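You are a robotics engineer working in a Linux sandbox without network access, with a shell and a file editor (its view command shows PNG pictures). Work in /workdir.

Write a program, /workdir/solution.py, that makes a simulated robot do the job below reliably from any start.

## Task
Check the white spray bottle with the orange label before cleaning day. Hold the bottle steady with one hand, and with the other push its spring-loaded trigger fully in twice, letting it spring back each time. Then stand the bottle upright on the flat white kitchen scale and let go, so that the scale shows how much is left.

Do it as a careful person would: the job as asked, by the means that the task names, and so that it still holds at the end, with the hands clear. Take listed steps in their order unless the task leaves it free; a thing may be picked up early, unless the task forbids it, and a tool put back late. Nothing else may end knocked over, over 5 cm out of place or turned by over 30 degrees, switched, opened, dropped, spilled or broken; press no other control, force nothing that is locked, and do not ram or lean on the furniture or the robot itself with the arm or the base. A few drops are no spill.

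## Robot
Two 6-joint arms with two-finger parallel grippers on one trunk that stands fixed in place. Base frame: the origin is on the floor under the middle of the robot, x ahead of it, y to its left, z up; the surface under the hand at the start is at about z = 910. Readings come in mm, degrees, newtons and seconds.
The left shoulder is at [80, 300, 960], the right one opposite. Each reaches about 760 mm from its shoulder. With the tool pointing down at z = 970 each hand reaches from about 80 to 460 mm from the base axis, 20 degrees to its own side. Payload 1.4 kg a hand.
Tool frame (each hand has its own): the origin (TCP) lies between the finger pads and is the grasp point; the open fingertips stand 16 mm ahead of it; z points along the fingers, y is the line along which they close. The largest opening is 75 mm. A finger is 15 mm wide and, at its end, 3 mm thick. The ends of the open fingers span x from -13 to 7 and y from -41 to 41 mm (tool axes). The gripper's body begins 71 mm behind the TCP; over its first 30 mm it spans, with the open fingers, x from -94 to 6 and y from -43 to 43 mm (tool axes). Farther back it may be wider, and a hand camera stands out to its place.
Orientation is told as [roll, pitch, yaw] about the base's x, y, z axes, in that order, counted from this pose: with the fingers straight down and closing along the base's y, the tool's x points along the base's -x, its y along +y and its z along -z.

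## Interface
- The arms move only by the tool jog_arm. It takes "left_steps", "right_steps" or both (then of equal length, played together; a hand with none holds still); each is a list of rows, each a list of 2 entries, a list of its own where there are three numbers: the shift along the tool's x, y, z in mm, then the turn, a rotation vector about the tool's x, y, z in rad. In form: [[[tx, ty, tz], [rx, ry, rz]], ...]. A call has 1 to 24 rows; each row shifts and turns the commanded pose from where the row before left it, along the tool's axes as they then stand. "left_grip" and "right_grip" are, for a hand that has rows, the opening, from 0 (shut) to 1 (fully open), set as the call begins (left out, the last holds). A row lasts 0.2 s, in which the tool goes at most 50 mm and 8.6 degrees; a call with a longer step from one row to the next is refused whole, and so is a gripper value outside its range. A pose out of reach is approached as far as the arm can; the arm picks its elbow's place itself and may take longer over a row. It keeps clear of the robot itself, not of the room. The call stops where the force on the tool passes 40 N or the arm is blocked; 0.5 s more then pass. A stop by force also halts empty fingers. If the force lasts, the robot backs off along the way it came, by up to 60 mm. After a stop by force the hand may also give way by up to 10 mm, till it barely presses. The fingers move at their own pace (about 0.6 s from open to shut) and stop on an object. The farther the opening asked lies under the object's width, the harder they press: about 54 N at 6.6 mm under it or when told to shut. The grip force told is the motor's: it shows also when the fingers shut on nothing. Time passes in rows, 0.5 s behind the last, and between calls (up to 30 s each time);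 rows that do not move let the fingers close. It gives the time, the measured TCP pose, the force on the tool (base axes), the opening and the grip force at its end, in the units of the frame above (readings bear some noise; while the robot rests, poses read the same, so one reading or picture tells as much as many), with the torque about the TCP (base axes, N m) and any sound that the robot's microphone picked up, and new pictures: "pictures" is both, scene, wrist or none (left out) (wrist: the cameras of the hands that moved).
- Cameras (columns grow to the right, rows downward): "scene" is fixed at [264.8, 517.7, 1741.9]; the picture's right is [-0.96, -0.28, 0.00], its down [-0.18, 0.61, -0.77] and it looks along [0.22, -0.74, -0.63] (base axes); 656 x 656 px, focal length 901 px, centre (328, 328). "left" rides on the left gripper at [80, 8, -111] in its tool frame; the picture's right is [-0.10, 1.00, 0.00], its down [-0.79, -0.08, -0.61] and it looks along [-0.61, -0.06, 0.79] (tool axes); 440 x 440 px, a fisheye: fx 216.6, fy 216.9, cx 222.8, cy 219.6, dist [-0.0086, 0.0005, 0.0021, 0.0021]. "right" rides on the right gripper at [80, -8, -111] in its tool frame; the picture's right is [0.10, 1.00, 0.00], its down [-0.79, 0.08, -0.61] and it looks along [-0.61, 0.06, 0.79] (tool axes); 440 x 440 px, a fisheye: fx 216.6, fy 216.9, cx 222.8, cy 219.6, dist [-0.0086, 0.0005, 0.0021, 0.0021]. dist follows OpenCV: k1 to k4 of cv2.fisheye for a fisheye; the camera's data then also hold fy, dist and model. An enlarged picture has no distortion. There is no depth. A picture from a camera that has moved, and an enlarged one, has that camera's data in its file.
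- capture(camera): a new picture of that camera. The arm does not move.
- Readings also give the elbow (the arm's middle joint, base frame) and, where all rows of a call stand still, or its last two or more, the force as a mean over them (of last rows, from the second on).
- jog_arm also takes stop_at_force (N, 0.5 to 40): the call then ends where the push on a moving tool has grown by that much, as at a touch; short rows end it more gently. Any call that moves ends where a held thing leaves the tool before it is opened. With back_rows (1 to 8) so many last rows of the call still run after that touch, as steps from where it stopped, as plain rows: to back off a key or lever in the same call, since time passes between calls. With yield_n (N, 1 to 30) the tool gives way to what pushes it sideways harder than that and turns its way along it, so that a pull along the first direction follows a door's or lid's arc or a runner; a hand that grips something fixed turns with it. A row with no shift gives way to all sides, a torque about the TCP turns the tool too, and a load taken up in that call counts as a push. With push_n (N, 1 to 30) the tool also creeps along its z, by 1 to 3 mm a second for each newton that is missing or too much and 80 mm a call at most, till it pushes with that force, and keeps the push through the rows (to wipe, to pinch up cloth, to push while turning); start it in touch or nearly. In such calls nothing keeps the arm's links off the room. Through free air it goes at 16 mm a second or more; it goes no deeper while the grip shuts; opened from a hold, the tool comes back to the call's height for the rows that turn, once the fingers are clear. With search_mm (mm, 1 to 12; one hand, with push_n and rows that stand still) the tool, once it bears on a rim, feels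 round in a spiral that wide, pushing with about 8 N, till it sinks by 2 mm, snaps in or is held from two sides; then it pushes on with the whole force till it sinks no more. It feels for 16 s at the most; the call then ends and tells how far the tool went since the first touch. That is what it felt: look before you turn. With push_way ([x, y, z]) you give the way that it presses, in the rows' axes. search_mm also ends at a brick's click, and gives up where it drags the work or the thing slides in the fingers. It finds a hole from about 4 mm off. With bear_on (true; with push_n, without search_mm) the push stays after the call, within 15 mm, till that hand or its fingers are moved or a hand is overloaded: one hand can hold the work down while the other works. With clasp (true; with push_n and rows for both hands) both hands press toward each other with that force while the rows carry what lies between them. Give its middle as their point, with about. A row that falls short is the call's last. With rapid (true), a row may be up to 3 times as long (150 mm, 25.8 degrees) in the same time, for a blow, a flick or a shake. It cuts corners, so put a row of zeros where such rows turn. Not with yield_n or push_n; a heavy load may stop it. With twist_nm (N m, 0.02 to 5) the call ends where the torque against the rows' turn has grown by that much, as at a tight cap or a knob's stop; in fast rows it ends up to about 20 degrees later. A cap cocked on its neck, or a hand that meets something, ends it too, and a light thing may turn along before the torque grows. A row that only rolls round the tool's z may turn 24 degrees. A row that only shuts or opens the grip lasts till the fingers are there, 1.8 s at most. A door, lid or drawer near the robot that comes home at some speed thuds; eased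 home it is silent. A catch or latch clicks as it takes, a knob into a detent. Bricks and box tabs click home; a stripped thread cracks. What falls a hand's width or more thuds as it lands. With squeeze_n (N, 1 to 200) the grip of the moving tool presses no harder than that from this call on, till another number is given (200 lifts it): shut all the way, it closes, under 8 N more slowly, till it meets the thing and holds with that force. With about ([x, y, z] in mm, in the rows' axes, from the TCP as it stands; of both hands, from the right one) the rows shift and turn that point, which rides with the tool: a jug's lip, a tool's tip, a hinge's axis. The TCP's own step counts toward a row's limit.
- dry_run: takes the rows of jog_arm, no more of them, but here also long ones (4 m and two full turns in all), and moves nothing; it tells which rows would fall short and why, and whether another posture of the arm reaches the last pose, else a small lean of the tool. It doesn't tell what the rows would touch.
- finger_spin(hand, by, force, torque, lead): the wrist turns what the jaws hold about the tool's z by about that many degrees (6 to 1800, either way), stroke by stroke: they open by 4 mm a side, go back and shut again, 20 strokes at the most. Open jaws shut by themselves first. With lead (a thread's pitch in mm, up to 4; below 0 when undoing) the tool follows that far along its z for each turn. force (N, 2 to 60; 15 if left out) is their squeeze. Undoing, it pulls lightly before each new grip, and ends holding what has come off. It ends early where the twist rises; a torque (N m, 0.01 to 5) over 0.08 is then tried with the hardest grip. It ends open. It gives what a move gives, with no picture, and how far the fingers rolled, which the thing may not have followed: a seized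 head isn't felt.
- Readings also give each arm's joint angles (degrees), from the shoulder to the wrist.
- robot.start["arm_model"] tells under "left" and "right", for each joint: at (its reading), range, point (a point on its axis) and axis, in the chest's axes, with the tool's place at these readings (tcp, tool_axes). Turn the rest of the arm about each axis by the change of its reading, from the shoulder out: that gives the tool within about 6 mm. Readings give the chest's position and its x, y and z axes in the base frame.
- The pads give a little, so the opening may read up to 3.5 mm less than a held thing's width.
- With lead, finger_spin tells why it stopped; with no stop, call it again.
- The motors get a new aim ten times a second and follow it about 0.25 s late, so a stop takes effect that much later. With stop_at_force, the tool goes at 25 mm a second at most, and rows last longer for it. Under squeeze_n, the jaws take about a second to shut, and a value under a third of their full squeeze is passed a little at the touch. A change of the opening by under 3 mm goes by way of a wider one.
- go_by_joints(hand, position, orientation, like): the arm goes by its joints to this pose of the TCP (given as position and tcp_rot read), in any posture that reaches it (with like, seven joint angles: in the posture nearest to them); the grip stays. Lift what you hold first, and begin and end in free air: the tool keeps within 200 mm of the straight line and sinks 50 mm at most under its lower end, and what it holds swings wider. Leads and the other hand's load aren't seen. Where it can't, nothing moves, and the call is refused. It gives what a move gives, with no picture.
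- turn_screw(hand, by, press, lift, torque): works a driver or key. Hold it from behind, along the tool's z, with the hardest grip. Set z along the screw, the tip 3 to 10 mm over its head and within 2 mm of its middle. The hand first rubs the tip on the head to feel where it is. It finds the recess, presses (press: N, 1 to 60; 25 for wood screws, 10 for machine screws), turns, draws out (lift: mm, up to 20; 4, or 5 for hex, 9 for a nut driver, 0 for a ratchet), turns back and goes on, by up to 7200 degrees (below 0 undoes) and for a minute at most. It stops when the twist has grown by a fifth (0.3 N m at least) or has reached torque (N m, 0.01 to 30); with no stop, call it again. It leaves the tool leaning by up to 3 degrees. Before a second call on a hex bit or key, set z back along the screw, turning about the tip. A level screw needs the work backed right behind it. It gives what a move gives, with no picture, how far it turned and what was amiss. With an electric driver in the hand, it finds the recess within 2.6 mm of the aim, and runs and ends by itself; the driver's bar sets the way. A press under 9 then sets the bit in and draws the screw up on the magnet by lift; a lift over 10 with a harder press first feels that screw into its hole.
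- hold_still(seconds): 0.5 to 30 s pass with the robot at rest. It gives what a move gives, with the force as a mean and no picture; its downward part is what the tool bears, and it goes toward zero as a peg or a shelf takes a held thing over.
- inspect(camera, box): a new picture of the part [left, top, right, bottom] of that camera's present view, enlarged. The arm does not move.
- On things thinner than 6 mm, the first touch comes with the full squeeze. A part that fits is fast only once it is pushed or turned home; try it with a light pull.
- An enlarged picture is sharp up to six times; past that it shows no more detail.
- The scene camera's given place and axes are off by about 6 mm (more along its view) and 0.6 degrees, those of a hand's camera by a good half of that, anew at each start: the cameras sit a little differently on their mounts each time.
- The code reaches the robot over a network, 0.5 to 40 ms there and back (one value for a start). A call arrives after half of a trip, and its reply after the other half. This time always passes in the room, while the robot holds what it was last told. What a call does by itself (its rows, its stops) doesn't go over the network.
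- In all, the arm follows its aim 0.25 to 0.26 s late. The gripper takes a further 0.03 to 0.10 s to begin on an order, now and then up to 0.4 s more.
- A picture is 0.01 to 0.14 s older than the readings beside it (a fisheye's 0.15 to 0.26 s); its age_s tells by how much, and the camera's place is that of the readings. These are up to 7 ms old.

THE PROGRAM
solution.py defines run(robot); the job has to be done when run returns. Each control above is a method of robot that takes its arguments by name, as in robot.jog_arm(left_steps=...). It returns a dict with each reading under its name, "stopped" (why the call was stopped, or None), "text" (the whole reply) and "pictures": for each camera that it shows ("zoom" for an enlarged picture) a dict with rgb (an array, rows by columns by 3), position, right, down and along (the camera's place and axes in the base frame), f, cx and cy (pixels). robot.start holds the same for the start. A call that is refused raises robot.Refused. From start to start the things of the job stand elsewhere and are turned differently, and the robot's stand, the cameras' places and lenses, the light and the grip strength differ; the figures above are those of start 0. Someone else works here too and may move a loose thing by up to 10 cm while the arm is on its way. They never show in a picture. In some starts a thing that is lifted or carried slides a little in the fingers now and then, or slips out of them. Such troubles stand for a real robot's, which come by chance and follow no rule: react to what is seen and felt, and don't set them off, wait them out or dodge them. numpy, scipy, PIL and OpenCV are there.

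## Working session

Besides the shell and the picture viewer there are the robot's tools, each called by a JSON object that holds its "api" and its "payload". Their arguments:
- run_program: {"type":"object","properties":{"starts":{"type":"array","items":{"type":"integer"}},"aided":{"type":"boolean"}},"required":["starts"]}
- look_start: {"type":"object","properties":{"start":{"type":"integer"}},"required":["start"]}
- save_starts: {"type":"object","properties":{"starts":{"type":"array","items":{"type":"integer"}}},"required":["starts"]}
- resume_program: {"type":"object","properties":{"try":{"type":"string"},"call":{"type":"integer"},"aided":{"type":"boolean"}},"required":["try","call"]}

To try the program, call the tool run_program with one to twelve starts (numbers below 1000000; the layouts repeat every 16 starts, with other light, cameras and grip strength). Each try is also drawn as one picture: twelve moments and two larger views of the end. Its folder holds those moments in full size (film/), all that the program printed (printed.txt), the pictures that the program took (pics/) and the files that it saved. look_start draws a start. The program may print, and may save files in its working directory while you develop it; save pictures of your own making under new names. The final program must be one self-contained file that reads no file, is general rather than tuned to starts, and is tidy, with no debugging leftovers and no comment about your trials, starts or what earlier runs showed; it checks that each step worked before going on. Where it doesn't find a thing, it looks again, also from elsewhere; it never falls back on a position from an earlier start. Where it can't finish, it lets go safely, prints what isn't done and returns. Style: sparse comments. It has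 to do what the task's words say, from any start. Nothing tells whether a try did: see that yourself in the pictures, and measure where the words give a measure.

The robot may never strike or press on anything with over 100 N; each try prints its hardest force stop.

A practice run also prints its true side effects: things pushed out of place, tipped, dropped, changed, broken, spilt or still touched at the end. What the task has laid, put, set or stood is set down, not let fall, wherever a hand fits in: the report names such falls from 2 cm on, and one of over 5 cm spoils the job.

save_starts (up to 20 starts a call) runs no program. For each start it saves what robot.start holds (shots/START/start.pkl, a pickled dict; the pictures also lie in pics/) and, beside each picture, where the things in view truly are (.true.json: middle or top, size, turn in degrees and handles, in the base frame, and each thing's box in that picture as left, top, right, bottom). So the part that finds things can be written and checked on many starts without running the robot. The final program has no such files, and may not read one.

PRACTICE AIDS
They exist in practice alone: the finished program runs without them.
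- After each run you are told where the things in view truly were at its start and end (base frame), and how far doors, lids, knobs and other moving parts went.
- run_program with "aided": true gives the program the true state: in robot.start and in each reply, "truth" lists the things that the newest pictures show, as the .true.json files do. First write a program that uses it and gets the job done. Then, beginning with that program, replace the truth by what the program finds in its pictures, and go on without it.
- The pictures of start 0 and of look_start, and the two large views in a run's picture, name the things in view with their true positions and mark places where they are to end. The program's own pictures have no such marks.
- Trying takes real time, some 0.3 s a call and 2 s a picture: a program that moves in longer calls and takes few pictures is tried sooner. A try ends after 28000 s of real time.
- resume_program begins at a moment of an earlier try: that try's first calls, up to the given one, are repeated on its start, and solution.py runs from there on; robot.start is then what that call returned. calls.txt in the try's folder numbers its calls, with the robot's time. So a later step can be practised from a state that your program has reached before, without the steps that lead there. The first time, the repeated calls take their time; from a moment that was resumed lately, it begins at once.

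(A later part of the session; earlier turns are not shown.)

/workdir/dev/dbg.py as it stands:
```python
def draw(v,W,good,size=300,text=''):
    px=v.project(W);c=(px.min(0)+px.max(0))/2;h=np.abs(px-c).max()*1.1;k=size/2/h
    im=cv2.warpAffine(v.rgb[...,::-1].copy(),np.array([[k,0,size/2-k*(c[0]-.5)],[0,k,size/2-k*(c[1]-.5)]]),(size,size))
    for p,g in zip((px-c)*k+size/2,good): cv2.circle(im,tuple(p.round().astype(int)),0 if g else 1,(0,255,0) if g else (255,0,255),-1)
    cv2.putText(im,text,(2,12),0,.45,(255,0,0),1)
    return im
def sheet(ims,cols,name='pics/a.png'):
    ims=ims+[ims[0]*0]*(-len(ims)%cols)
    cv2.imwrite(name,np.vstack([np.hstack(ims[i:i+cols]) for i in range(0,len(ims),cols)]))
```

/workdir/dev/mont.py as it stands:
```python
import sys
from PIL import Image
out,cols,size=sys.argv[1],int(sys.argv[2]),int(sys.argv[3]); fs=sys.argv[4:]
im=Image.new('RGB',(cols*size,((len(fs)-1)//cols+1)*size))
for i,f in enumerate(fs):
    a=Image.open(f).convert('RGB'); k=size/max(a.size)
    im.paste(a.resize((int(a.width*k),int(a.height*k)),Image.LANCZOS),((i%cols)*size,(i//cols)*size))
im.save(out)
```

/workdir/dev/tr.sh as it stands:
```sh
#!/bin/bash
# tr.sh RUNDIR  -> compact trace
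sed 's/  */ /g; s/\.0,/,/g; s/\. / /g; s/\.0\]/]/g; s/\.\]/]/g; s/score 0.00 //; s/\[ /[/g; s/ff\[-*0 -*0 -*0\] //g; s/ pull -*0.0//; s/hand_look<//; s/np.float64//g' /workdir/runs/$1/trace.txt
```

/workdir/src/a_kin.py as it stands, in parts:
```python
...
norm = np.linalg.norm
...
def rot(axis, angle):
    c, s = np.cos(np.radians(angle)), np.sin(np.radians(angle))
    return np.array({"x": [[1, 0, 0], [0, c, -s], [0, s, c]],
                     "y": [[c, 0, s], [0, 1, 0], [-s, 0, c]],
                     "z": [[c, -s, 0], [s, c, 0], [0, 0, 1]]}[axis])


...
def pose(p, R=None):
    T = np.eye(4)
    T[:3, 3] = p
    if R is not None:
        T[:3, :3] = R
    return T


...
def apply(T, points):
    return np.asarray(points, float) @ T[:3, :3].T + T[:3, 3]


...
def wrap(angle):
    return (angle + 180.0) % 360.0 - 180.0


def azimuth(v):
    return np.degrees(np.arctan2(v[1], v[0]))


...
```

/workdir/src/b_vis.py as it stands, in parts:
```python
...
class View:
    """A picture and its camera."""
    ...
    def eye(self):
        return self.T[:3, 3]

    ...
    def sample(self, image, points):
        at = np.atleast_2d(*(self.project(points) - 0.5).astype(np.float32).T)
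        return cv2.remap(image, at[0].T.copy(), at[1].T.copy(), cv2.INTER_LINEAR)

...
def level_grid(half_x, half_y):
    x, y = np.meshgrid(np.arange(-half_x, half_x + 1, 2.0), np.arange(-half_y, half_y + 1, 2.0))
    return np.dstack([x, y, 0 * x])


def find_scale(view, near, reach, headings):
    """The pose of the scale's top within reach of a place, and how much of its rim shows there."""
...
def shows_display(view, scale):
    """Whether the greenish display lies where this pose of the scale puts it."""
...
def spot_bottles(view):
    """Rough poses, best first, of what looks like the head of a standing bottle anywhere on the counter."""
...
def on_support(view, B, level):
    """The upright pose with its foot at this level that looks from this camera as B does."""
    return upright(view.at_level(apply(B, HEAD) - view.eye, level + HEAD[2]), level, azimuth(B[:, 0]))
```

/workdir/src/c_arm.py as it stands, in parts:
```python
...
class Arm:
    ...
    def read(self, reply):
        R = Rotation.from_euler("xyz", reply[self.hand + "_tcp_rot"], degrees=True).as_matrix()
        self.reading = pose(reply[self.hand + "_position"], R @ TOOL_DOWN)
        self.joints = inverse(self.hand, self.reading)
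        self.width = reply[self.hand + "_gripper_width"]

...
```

```bash
cd /workdir && for s in 0 4 13 15; do echo == $s; dev/tr.sh 019_start$s | grep -E 'hop|check_hold|^scale|on pan|SETB|Tpull|^work' | grep -v 'ff\[0 0 2.9' | sed 's/head\[[^]]*\] //; s/ sc \[.*//; s/scene_look<check_hold //' | cut -c1-150; done
```

```text
== 0
scale [496 -252] 0 0.9 1.05
 #4 left check_hold share 0.78 phi -77.1 tilt 0.7 neck[4.7 1.4 -6.5] tip[20.2 4.1 201.6] 
 #5 scene score 0.92 share 0.73 phi -82.7 tilt 2.4 | T [590, -2, 1045] phi -82 tilt 0 foot 910 pull -0.0
scale [496 -252] 0 0.9 1.05
work 5.724683826955334 2.2342445013323244
25.0 hop<stand_at l [520 53 1097] az -75 e[-0.6 -1.6 -7.9][0.5 1.8 -0.8] F[-0 -1 1] w29.5 | T [523, 61, 1046] phi -95 tilt 3 foot 909
 #6 left check_hold share 0.80 phi -91.8 tilt 2.1 neck[0.7 0.9 -3.2] tip[17.6 4.2 197 ] 
 #7 scene score 0.95 share 0.87 phi -95.7 tilt 3.0 | T [523, 61, 1046] phi -95 tilt 3 foot 909 pull -0.0
scale [496 -252] 0 0.85 1.0
work 0.29985926543836783 0.29985926543836783
 #11 right push_once share 0.85 phi -97.2 tilt 0.6 pull 20.2 neck[22 5.3 47.3] tip[35.9 -1 208.8] ('Tpull', 20.0)
 #16 right push_once share 0.85 phi -96.3 tilt 0.7 pull 20.3 neck[23.4 7.3 46.7] tip[36.1 0.4 210.1] ('Tpull', 20.0)
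scale [496 -252] 0 0.8 0.95
on pan [-1.9 308.5 -18 ]
 #22 right check_hold share 0.76 phi -94.4 tilt 1.1 neck[-4.8 -0.1 1.8] tip[-14.1 1.2 190.4] 
 #23 scene score 0.97 share 0.92 phi -95.1 tilt 0.5 | T [522, 61, 1045] phi -95 tilt 0 foot 910 pull -0.0
scale [702 -346] -168 0.38 0.53
90.8 hop<stand_at r [513 -254 1114] az 30 e[0.4 -1.7 2.2][-0.1 -0.2 -0.2] F[-0 0 1] w31.6 | T [516, -245, 1063] phi -143 tilt 0 foot 928
 #24 right check_hold share 0.84 phi -143.3 tilt 0.6 neck[-4 -0.8 0.7] tip[-15.1 1 191.4] 
 #25 scene score 0.93 share 0.82 phi -143.6 tilt 0.5 | T [516, -245, 1063] phi -143 tilt 0 foot 928 pull -0.0
scale [496 -252] 0 0.73 0.88
scale [496 -252] 0 0.7 0.85
on pan [-8 -1.9 0 ]
== 4
scale [542 -154] 0 0.9 1.05
 #4 left check_hold share 0.81 phi 179.1 tilt 0.5 neck[-0.7 0.2 -0.9] tip[-16.1 -1.1 195 ] 
 #5 scene score 0.81 share 0.72 phi 178.6 tilt 0.4 | T [583, 139, 1045] phi 179 tilt 0 foot 910 pull -0.0
scale [542 -154] 0 0.9 1.05
work 892415631.2628003 1.0890461763493464
26.2 hop<stand_at l [559 58 1098] az -75 e[-0.9 -0.7 -0.1][-0 0.8 0 ] F[2 -1 0] w31.6 | T [574, 63, 1046] phi 99 tilt 2 foot 909
 #6 left check_hold share 0.70 phi 101.8 tilt 0.4 neck[0.2 0.2 -3.1] tip[-18.2 -0.7 196.3] 
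 #7 scene score 0.84 share 0.76 phi 99.5 tilt 1.9 | T [574, 63, 1046] phi 99 tilt 2 foot 909 pull -0.0
scale [542 -154] 0 0.9 1.05
work -0.603524049486627 -0.603524049486627
scale [542 -154] 0 0.9 1.05
 #12 right check_hold share 0.91 phi 99.0 tilt 0.3 neck[-1.3 0.8 1 ] tip[12.6 -6.8 194.3] 
 #13 scene score 0.99 share 0.92 phi 98.9 tilt 0.5 | T [569, 64, 1045] phi 99 tilt 0 foot 910 pull -0.0
scale [496 -390] 56 0.45 0.45
work 5.441587001646798 2.346833950222058
55.8 hop<stand_at r [519 19 1098] az 85 e[-2.1 -0.5 0.7][-0.3 0.5 0.5] F[-0 1 1] w30.1 | T [530, 23, 1045] phi 111 tilt 1 foot 910
 #14 right check_hold share 0.85 phi 110.7 tilt 0.5 neck[-1.4 0.4 0.5] tip[13.2 -6.7 194.2] 
 #15 scene score 0.98 share 0.94 phi 110.6 tilt 1.0 | T [530, 23, 1045] phi 111 tilt 1 foot 910 pull -0.0
scale [544 -152] 2 0.56 0.71
work 0.7152205828873419 0.7152205828873419
 #19 left push_once share 0.84 phi 110.2 tilt 0.4 pull 20.3 neck[20.5 -3.1 46.9] tip[34.7 0.1 208 ] ('Tpull', 20.0)
 #20 left push_once share 0.83 phi 110.5 tilt 0.9 pull 1.6 neck[27.7 0.7 67.4] tip[55.8 5.5 211.4] ('Tpull', -0.0)
 #22 left push_once share 0.83 phi 109.7 tilt 0.6 pull 20.9 neck[23.7 -5.1 46.5] tip[35.6 -1.3 210.4] ('Tpull', 20.0)
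 #23 left push_once share 0.85 phi 110.1 tilt 1.1 pull 1.5 neck[26.5 -2.9 67.7] tip[56.2 2.2 210.1] ('Tpull', -0.0)
 #24 right check_hold share 0.85 phi 110.1 tilt 0.4 neck[-1.7 0.3 0.8] tip[13.1 -6.5 193.9] 
 #25 scene score 0.99 share 0.94 phi 110.0 tilt 0.7 | T [533, 22, 1045] phi 110 tilt 0 foot 910 pull -0.0
scale [544 -152] 2 0.54 0.69
95.3 hop<stand_at r [560 -150 1114] az 51 e[-1.7 1.8 -1.5][-0.2 0.7 0.5] F[-3 0 -0] w30.1 | T [575, -149, 1063] phi 76 tilt 1 foot 928
 #26 right check_hold share 0.89 phi 76.3 tilt 0.9 neck[-1.7 0.5 1 ] tip[12.8 -6.5 193.9] 
 #27 scene score 0.99 share 0.93 phi 76.5 tilt 1.2 | T [575, -149, 1063] phi 76 tilt 1 foot 928 pull -0.0
scale [542 -154] 0 0.71 0.86
scale [542 -154] 0 0.72 0.87
on pan [-2.9 4.2 0 ]
== 13
scale [568 -256] 0 0.89 1.04
 #4 right check_hold share 0.85 phi -144.6 tilt 0.3 neck[-0.8 0 0.6] tip[-14.6 0.2 194.8] 
 #5 scene score 0.95 share 0.86 phi -144.9 tilt 0.1 | T [583, 35, 1045] phi -145 tilt 0 foot 910 pull -0.0
scale [468 -180] -72 0.43 0.43
work 818985071.7083358 1.2371071718813882
27.4 hop<stand_at r [561 -19 1103] az 79 e[0.7 1.2 4.8][0.2 -0.1 -0.1] F[1 -1 3] w30.4 | T [555, -19, 1045] phi -100 tilt 1 foot 910
 #6 right check_hold share 0.82 phi -100.0 tilt 0.3 neck[2.9 0.3 3.4] tip[-11.2 0.5 197.9] 
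 #7 scene score 0.97 share 0.87 phi -100.1 tilt 0.7 | T [555, -19, 1045] phi -100 tilt 1 foot 910 pull -0.0
scale [570 -256] 0 0.59 0.74
work -0.4884241370574236 -0.4884241370574236
scale [568 -256] 0 0.78 0.93
 #12 left check_hold share 0.83 phi -93.6 tilt 1.7 neck[0.8 0.2 -2 ] tip[15.3 6.5 197.4] 
 #13 scene score 0.72 share 0.23 phi -81.0 tilt 4.1 | T [554, -21, 1045] phi -100 tilt 0 foot 910 pull -0.0
scale [568 -256] 0 0.68 0.83
work 2.460922904178071 1.783599596406786
56.9 hop<stand_at l [519 16 1098] az -77 e[-0.8 -2.1 -1.7][0.1 0.3 -0.6] F[1 -1 2] w30.1 | T [504, 14, 1046] phi -107 tilt 1 foot 910
 #14 left check_hold share 0.83 phi -91.5 tilt 1.2 neck[2.5 0.8 -3.8] tip[17.5 4.1 199.5] 
 #15 scene score 0.74 share 0.73 phi -106.7 tilt 0.7 | T [504, 14, 1046] phi -107 tilt 1 foot 910 pull -0.0
scale [570 -256] 2 0.48 0.63
work 0.915029733355011 0.915029733355011
 #21 right push_once share 0.79 phi -107.2 tilt 0.3 pull 19.8 neck[23.3 9.5 42.4] tip[32.3 0 211.1] ('Tpull', 20.0)
 #24 right push_once share 0.79 phi -106.9 tilt 0.3 pull 19.6 neck[23.1 10.7 41.9] tip[32.1 1.5 211 ] ('Tpull', 20.0)
scale [568 -256] 0 0.64 0.79
on pan [-74.9 270.5 -18 ]
 #30 right check_hold share 0.82 phi -108.1 tilt 0.6 neck[-1.6 0.2 -0.3] tip[-15.7 0 194.1] 
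 #31 scene score 0.95 share 0.86 phi -106.1 tilt 0.5 | T [506, 12, 1045] phi -106 tilt 0 foot 910 pull -0.0
scale [730 -292] 86 0.46 0.46
125.3 hop<stand_at r [587 -256 1116] az 29 e[0.7 -0.3 0.5][-0.3 0.1 -0.3] F[0 -0 -2] w29.5 | T [581, -256, 1063] phi -150 tilt 1 foot 928
 #32 right check_hold share 0.90 phi -151.5 tilt 0.6 neck[-0.9 0.3 -1.3] tip[-16.5 0.1 195 ] 
 #33 scene score 0.93 share 0.81 phi -149.1 tilt 0.4 | T [581, -256, 1063] phi -150 tilt 1 foot 928 pull -0.0
scale [568 -254] 2 0.72 0.87
scale [568 -256] 0 0.73 0.88
on pan [2.3 2.5 0 ]
== 15
scale [596 -140] 0 0.86 1.01
 #6 right check_hold share 0.85 phi 85.3 tilt 0.9 neck[4.5 -0.1 -1.6] tip[13.1 -8.7 200.6] 
 #7 scene score 0.99 share 0.91 phi 84.4 tilt 0.5 | T [690, 42, 1045] phi 84 tilt 1 foot 910 pull -0.0
scale [458 -294] 34 0.42 0.42
work 204.78453042650216 3.351260215167725
29.4 hop<stand_at r [520 61 1099] az 87 e[-0.4 0.5 -4.3][-0.5 0.7 0.4] F[0 1 -1] w31.7 | T [523, 55, 1045] phi 119 tilt 1 foot 910
 #8 right check_hold share 0.70 phi 119.4 tilt 2.0 neck[4.2 -1.6 -3.8] tip[16.3 -8.4 200.2] 
 #9 scene score 0.99 share 0.94 phi 119.5 tilt 1.1 | T [523, 55, 1045] phi 119 tilt 1 foot 910 pull -0.0
scale [390 -334] 46 0.42 0.42
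work 1.1017572049550228 1.1017572049550228
 #13 left push_once share 0.82 phi 119.9 tilt 0.4 pull 20.1 neck[19.2 0.8 44.6] tip[32.1 0.4 207.1] ('Tpull', 20.0)
 #16 left push_once share 0.83 phi 119.7 tilt 0.4 pull 20.0 neck[20.5 -0.4 45.4] tip[33.1 -0.6 208.2] ('Tpull', 20.0)
 #18 right check_hold share 0.70 phi 121.1 tilt 1.7 neck[6.7 -2.5 -6.3] tip[18.2 -9.3 203.2] 
 #19 scene score 0.98 share 0.93 phi 119.5 tilt 0.8 | T [523, 54, 1045] phi 119 tilt 1 foot 910 pull -0.0
scale [598 -138] 0 0.43 0.58
69.5 hop<stand_at r [617 -133 1118] az 53 e[-0.4 -0.4 -6.5][-0.1 1.8 -0.2] F[-3 -0 -2] w31.3 | T [621, -147, 1064] phi 85 tilt 2 foot 927
 #20 right check_hold share 0.78 phi 85.7 tilt 2.1 neck[5.2 -1.7 -5.6] tip[17.5 -9.1 201.8] 
 #21 scene score 0.99 share 0.92 phi 86.0 tilt 2.4 | T [621, -147, 1064] phi 85 tilt 2 foot 927 pull -0.0
scale [596 -140] 0 0.73 0.88
scale [596 -140] 0 0.75 0.9
on pan [3.3 -2.4 0 ]
```

View /workdir/runs/019_start13/film.png

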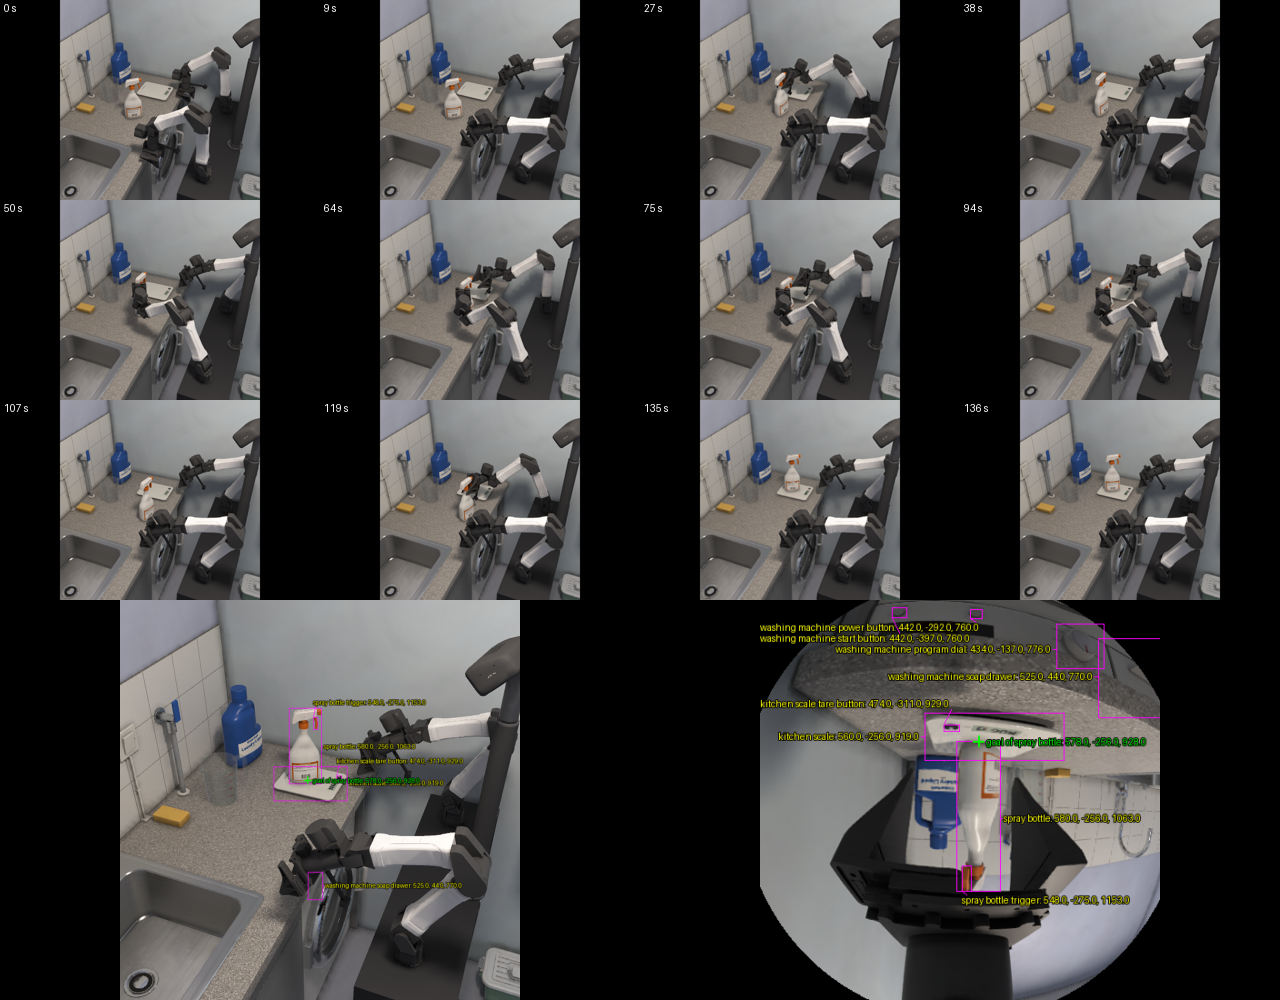

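```bash
cd /workdir && ls runs/019_start13/pics | head -8; ls runs/019_start13/pics | wc -l; cat runs/019_start13/pics/*scene.json | head -c 500; echo; cat dev/t7.py
```

```text
000_left.json
000_left.png
000_right.json
000_right.png
000_scene.json
000_scene.png
006_scene.json
006_scene.png
116
{"position": [-52.3, 1206.8, 1994.8], "right": [-0.9287, -0.3708, 0.0], "down": [-0.2172, 0.5442, -0.8104], "along": [0.3005, -0.7526, -0.5859], "f": 901.2, "cx": 328.0, "cy": 328.0, "age_s": 0.022}{"position": [-52.3, 1206.8, 1994.8], "right": [-0.9287, -0.3708, 0.0], "down": [-0.2172, 0.5442, -0.8104], "along": [0.3005, -0.7526, -0.5859], "f": 901.2, "cx": 328.0, "cy": 328.0, "age_s": 0.025}{"position": [-52.3, 1206.8, 1994.8], "right": [-0.9287, -0.3708, 0.0], "down": [-0.2172, 0.5442, -0.810
import sys,pickle,glob,time,json; sys.path.insert(0,'/workdir/dev')
exec(open('src/a_kin.py').read()+open('src/b_vis.py').read()+open('dev/dbg.py').read())
np.set_printoptions(precision=1, suppress=True, linewidth=170)
for f in sorted(glob.glob('runs/006_*/log.pkl')):
    S=pickle.load(open(f,'rb'))[1]
    for s in S:
        if s['tag']=='fingers':
            h=s['cam'];v=View(s['pic'])
            print(h,camera_shift(v,s['tool'][h],s['width'][h]))
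for d in sorted(glob.glob('shots/*'),key=lambda d:int(d[6:])):
    st=pickle.load(open(d+'/start.pkl','rb'));T={t['name']:t for t in json.load(open(d+'/pics/000_scene.true.json'))['things']}
    v=View(st['pictures']['scene']);t=time.time()
    S,sc=find_scale(v,(600,-50),(250,450),range(-90,90,6));t1=time.time()-t
    B=spot_bottles(v);t2=time.time()-t-t1
    b=T['spray bottle'];C=on_support(v,B[0],910)
    print(d,'scale %.2f'%sc,S[:2,3]-T['kitchen scale']['centre'][:2],azimuth(S[:,0]).round(),'disp %.2f %.2f'%(shows_display(v,S),shows_display(v,S@pose([0,0,0],rot('z',180)))),'bottle',len(B),C[:2,3]-b['centre'][:2],wrap(azimuth(C[:,0])-b['yaw']-180).round(),'%.1f %.1f'%(t1,t2),b['centre'][:2],wrap(b['yaw']+180),T['kitchen scale']['centre'][:2],T['kitchen scale']['yaw'],T.get('measuring jug',{}).get('centre'))
```

```bash
cd /workdir && cat > dev/t9.py <<'E'
import sys,pickle,glob,time,json,re
from multiprocessing import Pool
exec(open('src/a_kin.py').read()+open('src/b_vis.py').read())
cv2.setNumThreads(1)
np.set_printoptions(precision=2, suppress=True, linewidth=170)
SC=[(510,-248),(560,-256),(537,-150),(510,-234),(560,-155),(560,-170),(510,-98),(510,-203),(560,-138),(510,-291),(560,-127),(510,-196),(510,-226),(560,-256),(510,-287),(599,-150)]
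def load(f):
    d=json.load(open(f[:-4]+'.json'));d['rgb']=cv2.imread(f)[...,::-1].copy();return View(d)
def feats(v,S):
    def col(c,h=(12,24)): return np.median(np.log(v.sample(v.rgb,apply(S,level_grid(*h)+c))+10.).reshape(-1,3),0)
    d=col([-86,10,0])-col([-40,10,0])
    return d@[-1,2,-1],d.mean(),d[0]-d[2],col([-40,10,0]).min()-np.log(np.median(v.sample(v.rgb.min(2),apply(S,level_grid(250,250))))+10.)
def one(f):
    n=int(re.search(r'(?:start|shots/)(\d+)',f)[1]);v=load(f);out=[]
    if v.f[0]>1100:return out
    t=np.array(SC[n%16])
    S,sh=find_scale(v,t,(30,30),range(-4,5,2));out.append((1,sh,*feats(v,S),f))
    for cx in (450,600,750):
      for cy in (-350,-150,50,250):
        r,_=find_scale(v,(cx,cy),(76,100),range(-90,90,6));S,sh=find_scale(v,r[:2,3],(20,20),azimuth(r[:,0])+np.arange(-4,5,2))
        if norm(S[:2,3]-t)>32 or abs(azimuth(S[:,0]))>8:
            for X in (S,S@pose([0,0,0],rot('z',180))): out.append((0,sh,*feats(v,X),f+f' {X[:2,3]-t} {azimuth(X[:,0]):.0f} true {out[0][1]:.2f}'))
    return out
if __name__=='__main__':
    F=glob.glob('runs/01[3-9]*/pics/*scene.png')+glob.glob('shots/*/pics/000_scene.png')
    R=sum(Pool().map(one,F),[]);pickle.dump(R,open('/tmp/t9.pkl','wb'))
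    A=np.array([r[:6] for r in R]);t=A[:,0]==1
    print(len(F),t.sum())
    print('true',np.percentile(A[t&(A[:,1]>.45),1:],[0,2,10,50,90,100],axis=0).T)
    print('false',np.percentile(A[~t,1:],[0,10,50,90,99,100],axis=0).T)
    for r in sorted([r for r in R if not r[0]],key=lambda r:-r[1])[:6]:print(np.array(r[1:6]),r[6])
    print()
    for r in sorted([r for r in R if not r[0] and r[2]>.07],key=lambda r:-r[1])[:8]:print(np.array(r[1:6]),r[6])
    print()
    for r in sorted([r for r in R if r[0]],key=lambda r:r[1])[:14]:print(np.array(r[1:6]),r[6])
E
nproc; time python dev/t9.py
```

```text
2
180 180
true [[ 0.46  0.55  0.62  0.85  0.9   0.9 ]
 [-0.05  0.01  0.02  0.13  0.14  0.16]
 [-0.44 -0.37 -0.24 -0.23 -0.17  0.09]
 [-0.04 -0.04 -0.03 -0.02 -0.01  0.15]
 [ 0.06  0.39  0.42  0.46  0.55  0.9 ]]
false [[ 0.    0.13  0.29  0.4   0.57  0.75]
 [-0.34 -0.02  0.    0.02  0.14  0.39]
 [-2.7  -0.21  0.    0.35  2.53  3.1 ]
 [-1.18 -0.06  0.    0.03  0.78  1.58]
 [-2.08 -0.12  0.08  0.67  2.49  2.74]]
[ 0.75  0.11 -0.21 -0.03  0.44] shots/29/pics/000_scene.png [-14.  60.] 0 true 0.31
[ 0.75 -0.01 -0.01 -0.    0.43] shots/29/pics/000_scene.png [-14.  60.] 180 true 0.31
[ 0.62 -0.03 -0.26  0.04  0.49] runs/016_start8/pics/077_scene.png [-68.   8.] 0 true 0.84
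[ 0.62  0.   -0.    0.01  0.71] runs/016_start8/pics/077_scene.png [-68.   8.] 180 true 0.84
[ 0.62 -0.04 -0.26  0.04  0.49] runs/013_start8/pics/086_scene.png [-68.   8.] 0 true 0.84
[ 0.62  0.01 -0.    0.01  0.71] runs/013_start8/pics/086_scene.png [-68.   8.] 180 true 0.84

[ 0.75  0.11 -0.21 -0.03  0.44] shots/29/pics/000_scene.png [-14.  60.] 0 true 0.31
[ 0.45  0.16 -0.62  0.81  0.43] runs/019_start4/pics/098_scene.png [-94.   3.] 178 true 0.71
[ 0.44  0.14 -0.62  0.81  0.43] runs/019_start4/pics/099_scene.png [-94.   3.] 178 true 0.71
[0.43 0.1  0.08 0.   0.51] runs/019_start13/pics/022_scene.png [-92.  76.] 108 true 0.33
[ 0.43  0.1   0.09 -0.    0.51] runs/016_start13/pics/023_scene.png [-92.  76.] 108 true 0.34
[ 0.43  0.24 -0.74  0.88  0.44] runs/019_start4/pics/092_scene.png [-96.   3.] 178 true 0.71
[0.42 0.08 0.14 0.01 0.46] runs/013_start13/pics/023_scene.png [-92.  78.] 108 true 0.32
[ 0.37  0.12  0.66  0.15 -0.29] runs/019_start13/pics/056_scene.png [212. -82.] 168 true 0.48

[ 0.19  0.13  0.61 -0.06 -0.7 ] runs/019_start0/pics/081_scene.png
[ 0.22  0.1  -0.23 -0.03  0.09] runs/013_start1/pics/080_scene.png
[ 0.22  0.01 -0.1   0.   -0.56] runs/013_start9/pics/019_scene.png
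[ 0.31  0.01 -0.33 -0.01  0.42] shots/29/pics/000_scene.png
[ 0.32  0.   -0.01  0.    0.61] runs/013_start13/pics/023_scene.png
[ 0.32  0.13 -0.15 -0.01  0.39] runs/013_start15/pics/024_scene.png
[ 0.33  0.06  1.2   0.04 -0.56] runs/019_start13/pics/022_scene.png
[ 0.34  0.03  1.22  0.04 -0.6 ] runs/016_start13/pics/023_scene.png
[ 0.36  0.14 -0.19 -0.01  0.44] runs/016_start15/pics/026_scene.png
[ 0.36  0.14 -0.19 -0.01  0.43] runs/019_start15/pics/026_scene.png
[ 0.37 -0.03 -0.45 -0.03  0.59] shots/30/pics/000_scene.png
[ 0.42  0.14  0.86  0.01 -0.61] runs/019_start15/pics/032_scene.png
[ 0.42  0.08 -0.17 -0.01  0.04] runs/019_start13/pics/116_scene.png
[0.43 0.13 0.08 0.02 0.27] runs/019_start4/pics/048_scene.png
real	3m33.652s
user	6m50.907s
sys	0m5.603s
```

```bash
cd /workdir && cat > dev/t7.py <<'E'
import sys,pickle,glob,time,json
exec(open('src/a_kin.py').read()+open('src/b_vis.py').read())
np.set_printoptions(precision=0, suppress=True, linewidth=170)
for d in sorted(glob.glob('shots/*'),key=lambda d:int(d[6:])):
    if int(d[6:])<int(sys.argv[1]):continue
    st=pickle.load(open(d+'/start.pkl','rb'));T={t['name']:t for t in json.load(open(d+'/pics/000_scene.true.json'))['things']}
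    v=View(st['pictures']['scene'])
    S,sc=find_scale(v,(600,-50),(250,450),range(-90,90,6))
    B=spot_bottles(v)
    b=T['spray bottle'];C=on_support(v,B[0],910) if B else np.eye(4)
    print(d[6:],'%.2f'%sc,S[:2,3]-T['kitchen scale']['centre'][:2],round(azimuth(S[:,0])),'d%d'%shows_display(v,S),len(B),C[:2,3]-b['centre'][:2],round(wrap(azimuth(C[:,0])-b['yaw']-180)),'|',b['centre'][:2],round(wrap(b['yaw']+180)),T['kitchen scale']['centre'][:2],T['kitchen scale']['yaw'],v.eye)
E
python dev/t7.py 16 | sed 's/\. / /g; s/  */ /g'
```

```text
16 0.87 [-16 4.] 0 d1 7 [-11 3.] -8 | [589.0, -2.0] -82 [510.0, -248.0] -90.0 [ 141 461 1738.]
17 0.89 [ 0 14.] 0 d1 3 [-1 12.] 1 | [551.0, 11.0] -106 [560.0, -256.0] -90.0 [-248 992 2124.]
18 0.61 [-5 14.] 0 d0 1 [-3 13.] 0 | [590.0, 69.0] -90 [537.0, -150.0] -90.0 [ 100 762 1553.]
19 0.84 [-10 6.] 0 d1 5 [-5 7.] -2 | [581.0, -15.0] -103 [510.0, -234.0] -90.0 [ 220 713 1739.]
20 0.89 [-10 3.] 0 d1 2 [-3 1.] 1 | [583.0, 139.0] 179 [560.0, -155.0] -90.0 [ -74 604 1980.]
21 0.87 [-20 0.] 0 d1 3 [-14 -2.] -2 | [612.0, 129.0] -103 [560.0, -170.0] -90.0 [-273 1101 1984.]
22 0.64 [-2 6.] 0 d1 4 [-6 -1.] -5 | [548.0, 89.0] 125 [510.0, -98.0] -90.0 [ 347 702 1717.]
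23 0.74 [ 6 29.] 0 d1 3 [ 3 20.] 7 | [549.0, 4.0] 68 [510.0, -203.0] -90.0 [ 367 662 1596.]
24 0.90 [ 6 -10.] 0 d1 5 [ 4 -6.] -2 | [555.0, 180.0] -43 [560.0, -138.0] -90.0 [ 720 676 2061.]
25 0.59 [ 0 21.] 0 d1 4 [-1 13.] 3 | [510.0, -50.0] 27 [510.0, -291.0] -90.0 [ 545 659 1571.]
26 0.69 [4 5.] 0 d1 2 [5 1.] -8 | [566.0, 40.0] -172 [560.0, -127.0] -90.0 [ 55 544 1600.]
27 0.70 [-2 6.] 0 d1 6 [-1 3.] -1 | [565.0, 14.0] -119 [510.0, -196.0] -90.0 [ 408 770 1674.]
28 0.77 [-4 -8.] 0 d1 7 [-5 -7.] -2 | [511.0, 40.0] 17 [510.0, -226.0] -90.0 [ 121 676 1741.]
29 0.75 [-14 60.] 0 d1 3 [-18 54.] 10 | [583.0, 35.0] -145 [560.0, -256.0] -90.0 [ -69 1193 2015.]
30 0.45 [-46 11.] 0 d0 7 [7 7.] -4 | [520.0, 27.0] -71 [510.0, -287.0] -90.0 [ 793 715 1360.]
31 0.90 [-3 0.] 0 d1 3 [-0 -6.] 4 | [690.0, 41.0] 86 [599.0, -150.0] -90.0 [-308 1023 2041.]
40 0.68 [-6 -2.] 0 d1 5 [-5 -1.] -2 | [555.0, 180.0] -43 [560.0, -138.0] -90.0 [ 364 981 1785.]
46 0.59 [10 33.] 0 d0 5 [12 26.] -4 | [520.0, 27.0] -71 [510.0, -287.0] -90.0 [ 805 543 1649.]
56 0.81 [ 0 -12.] 0 d1 5 [-1 -6.] -2 | [555.0, 180.0] -43 [560.0, -138.0] -90.0 [ 684 586 1681.]
62 0.55 [-12 -3.] 0 d0 6 [-11 -3.] -4 | [520.0, 27.0] -71 [510.0, -287.0] -90.0 [ 751 733 1365.]
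```

```bash
cd /workdir && python dev/mont.py /tmp/a.png 2 520 shots/30/pics/000_scene.png shots/18/pics/000_scene.png shots/62/pics/000_scene.png shots/46/pics/000_scene.png
```

```text
(no output)
```

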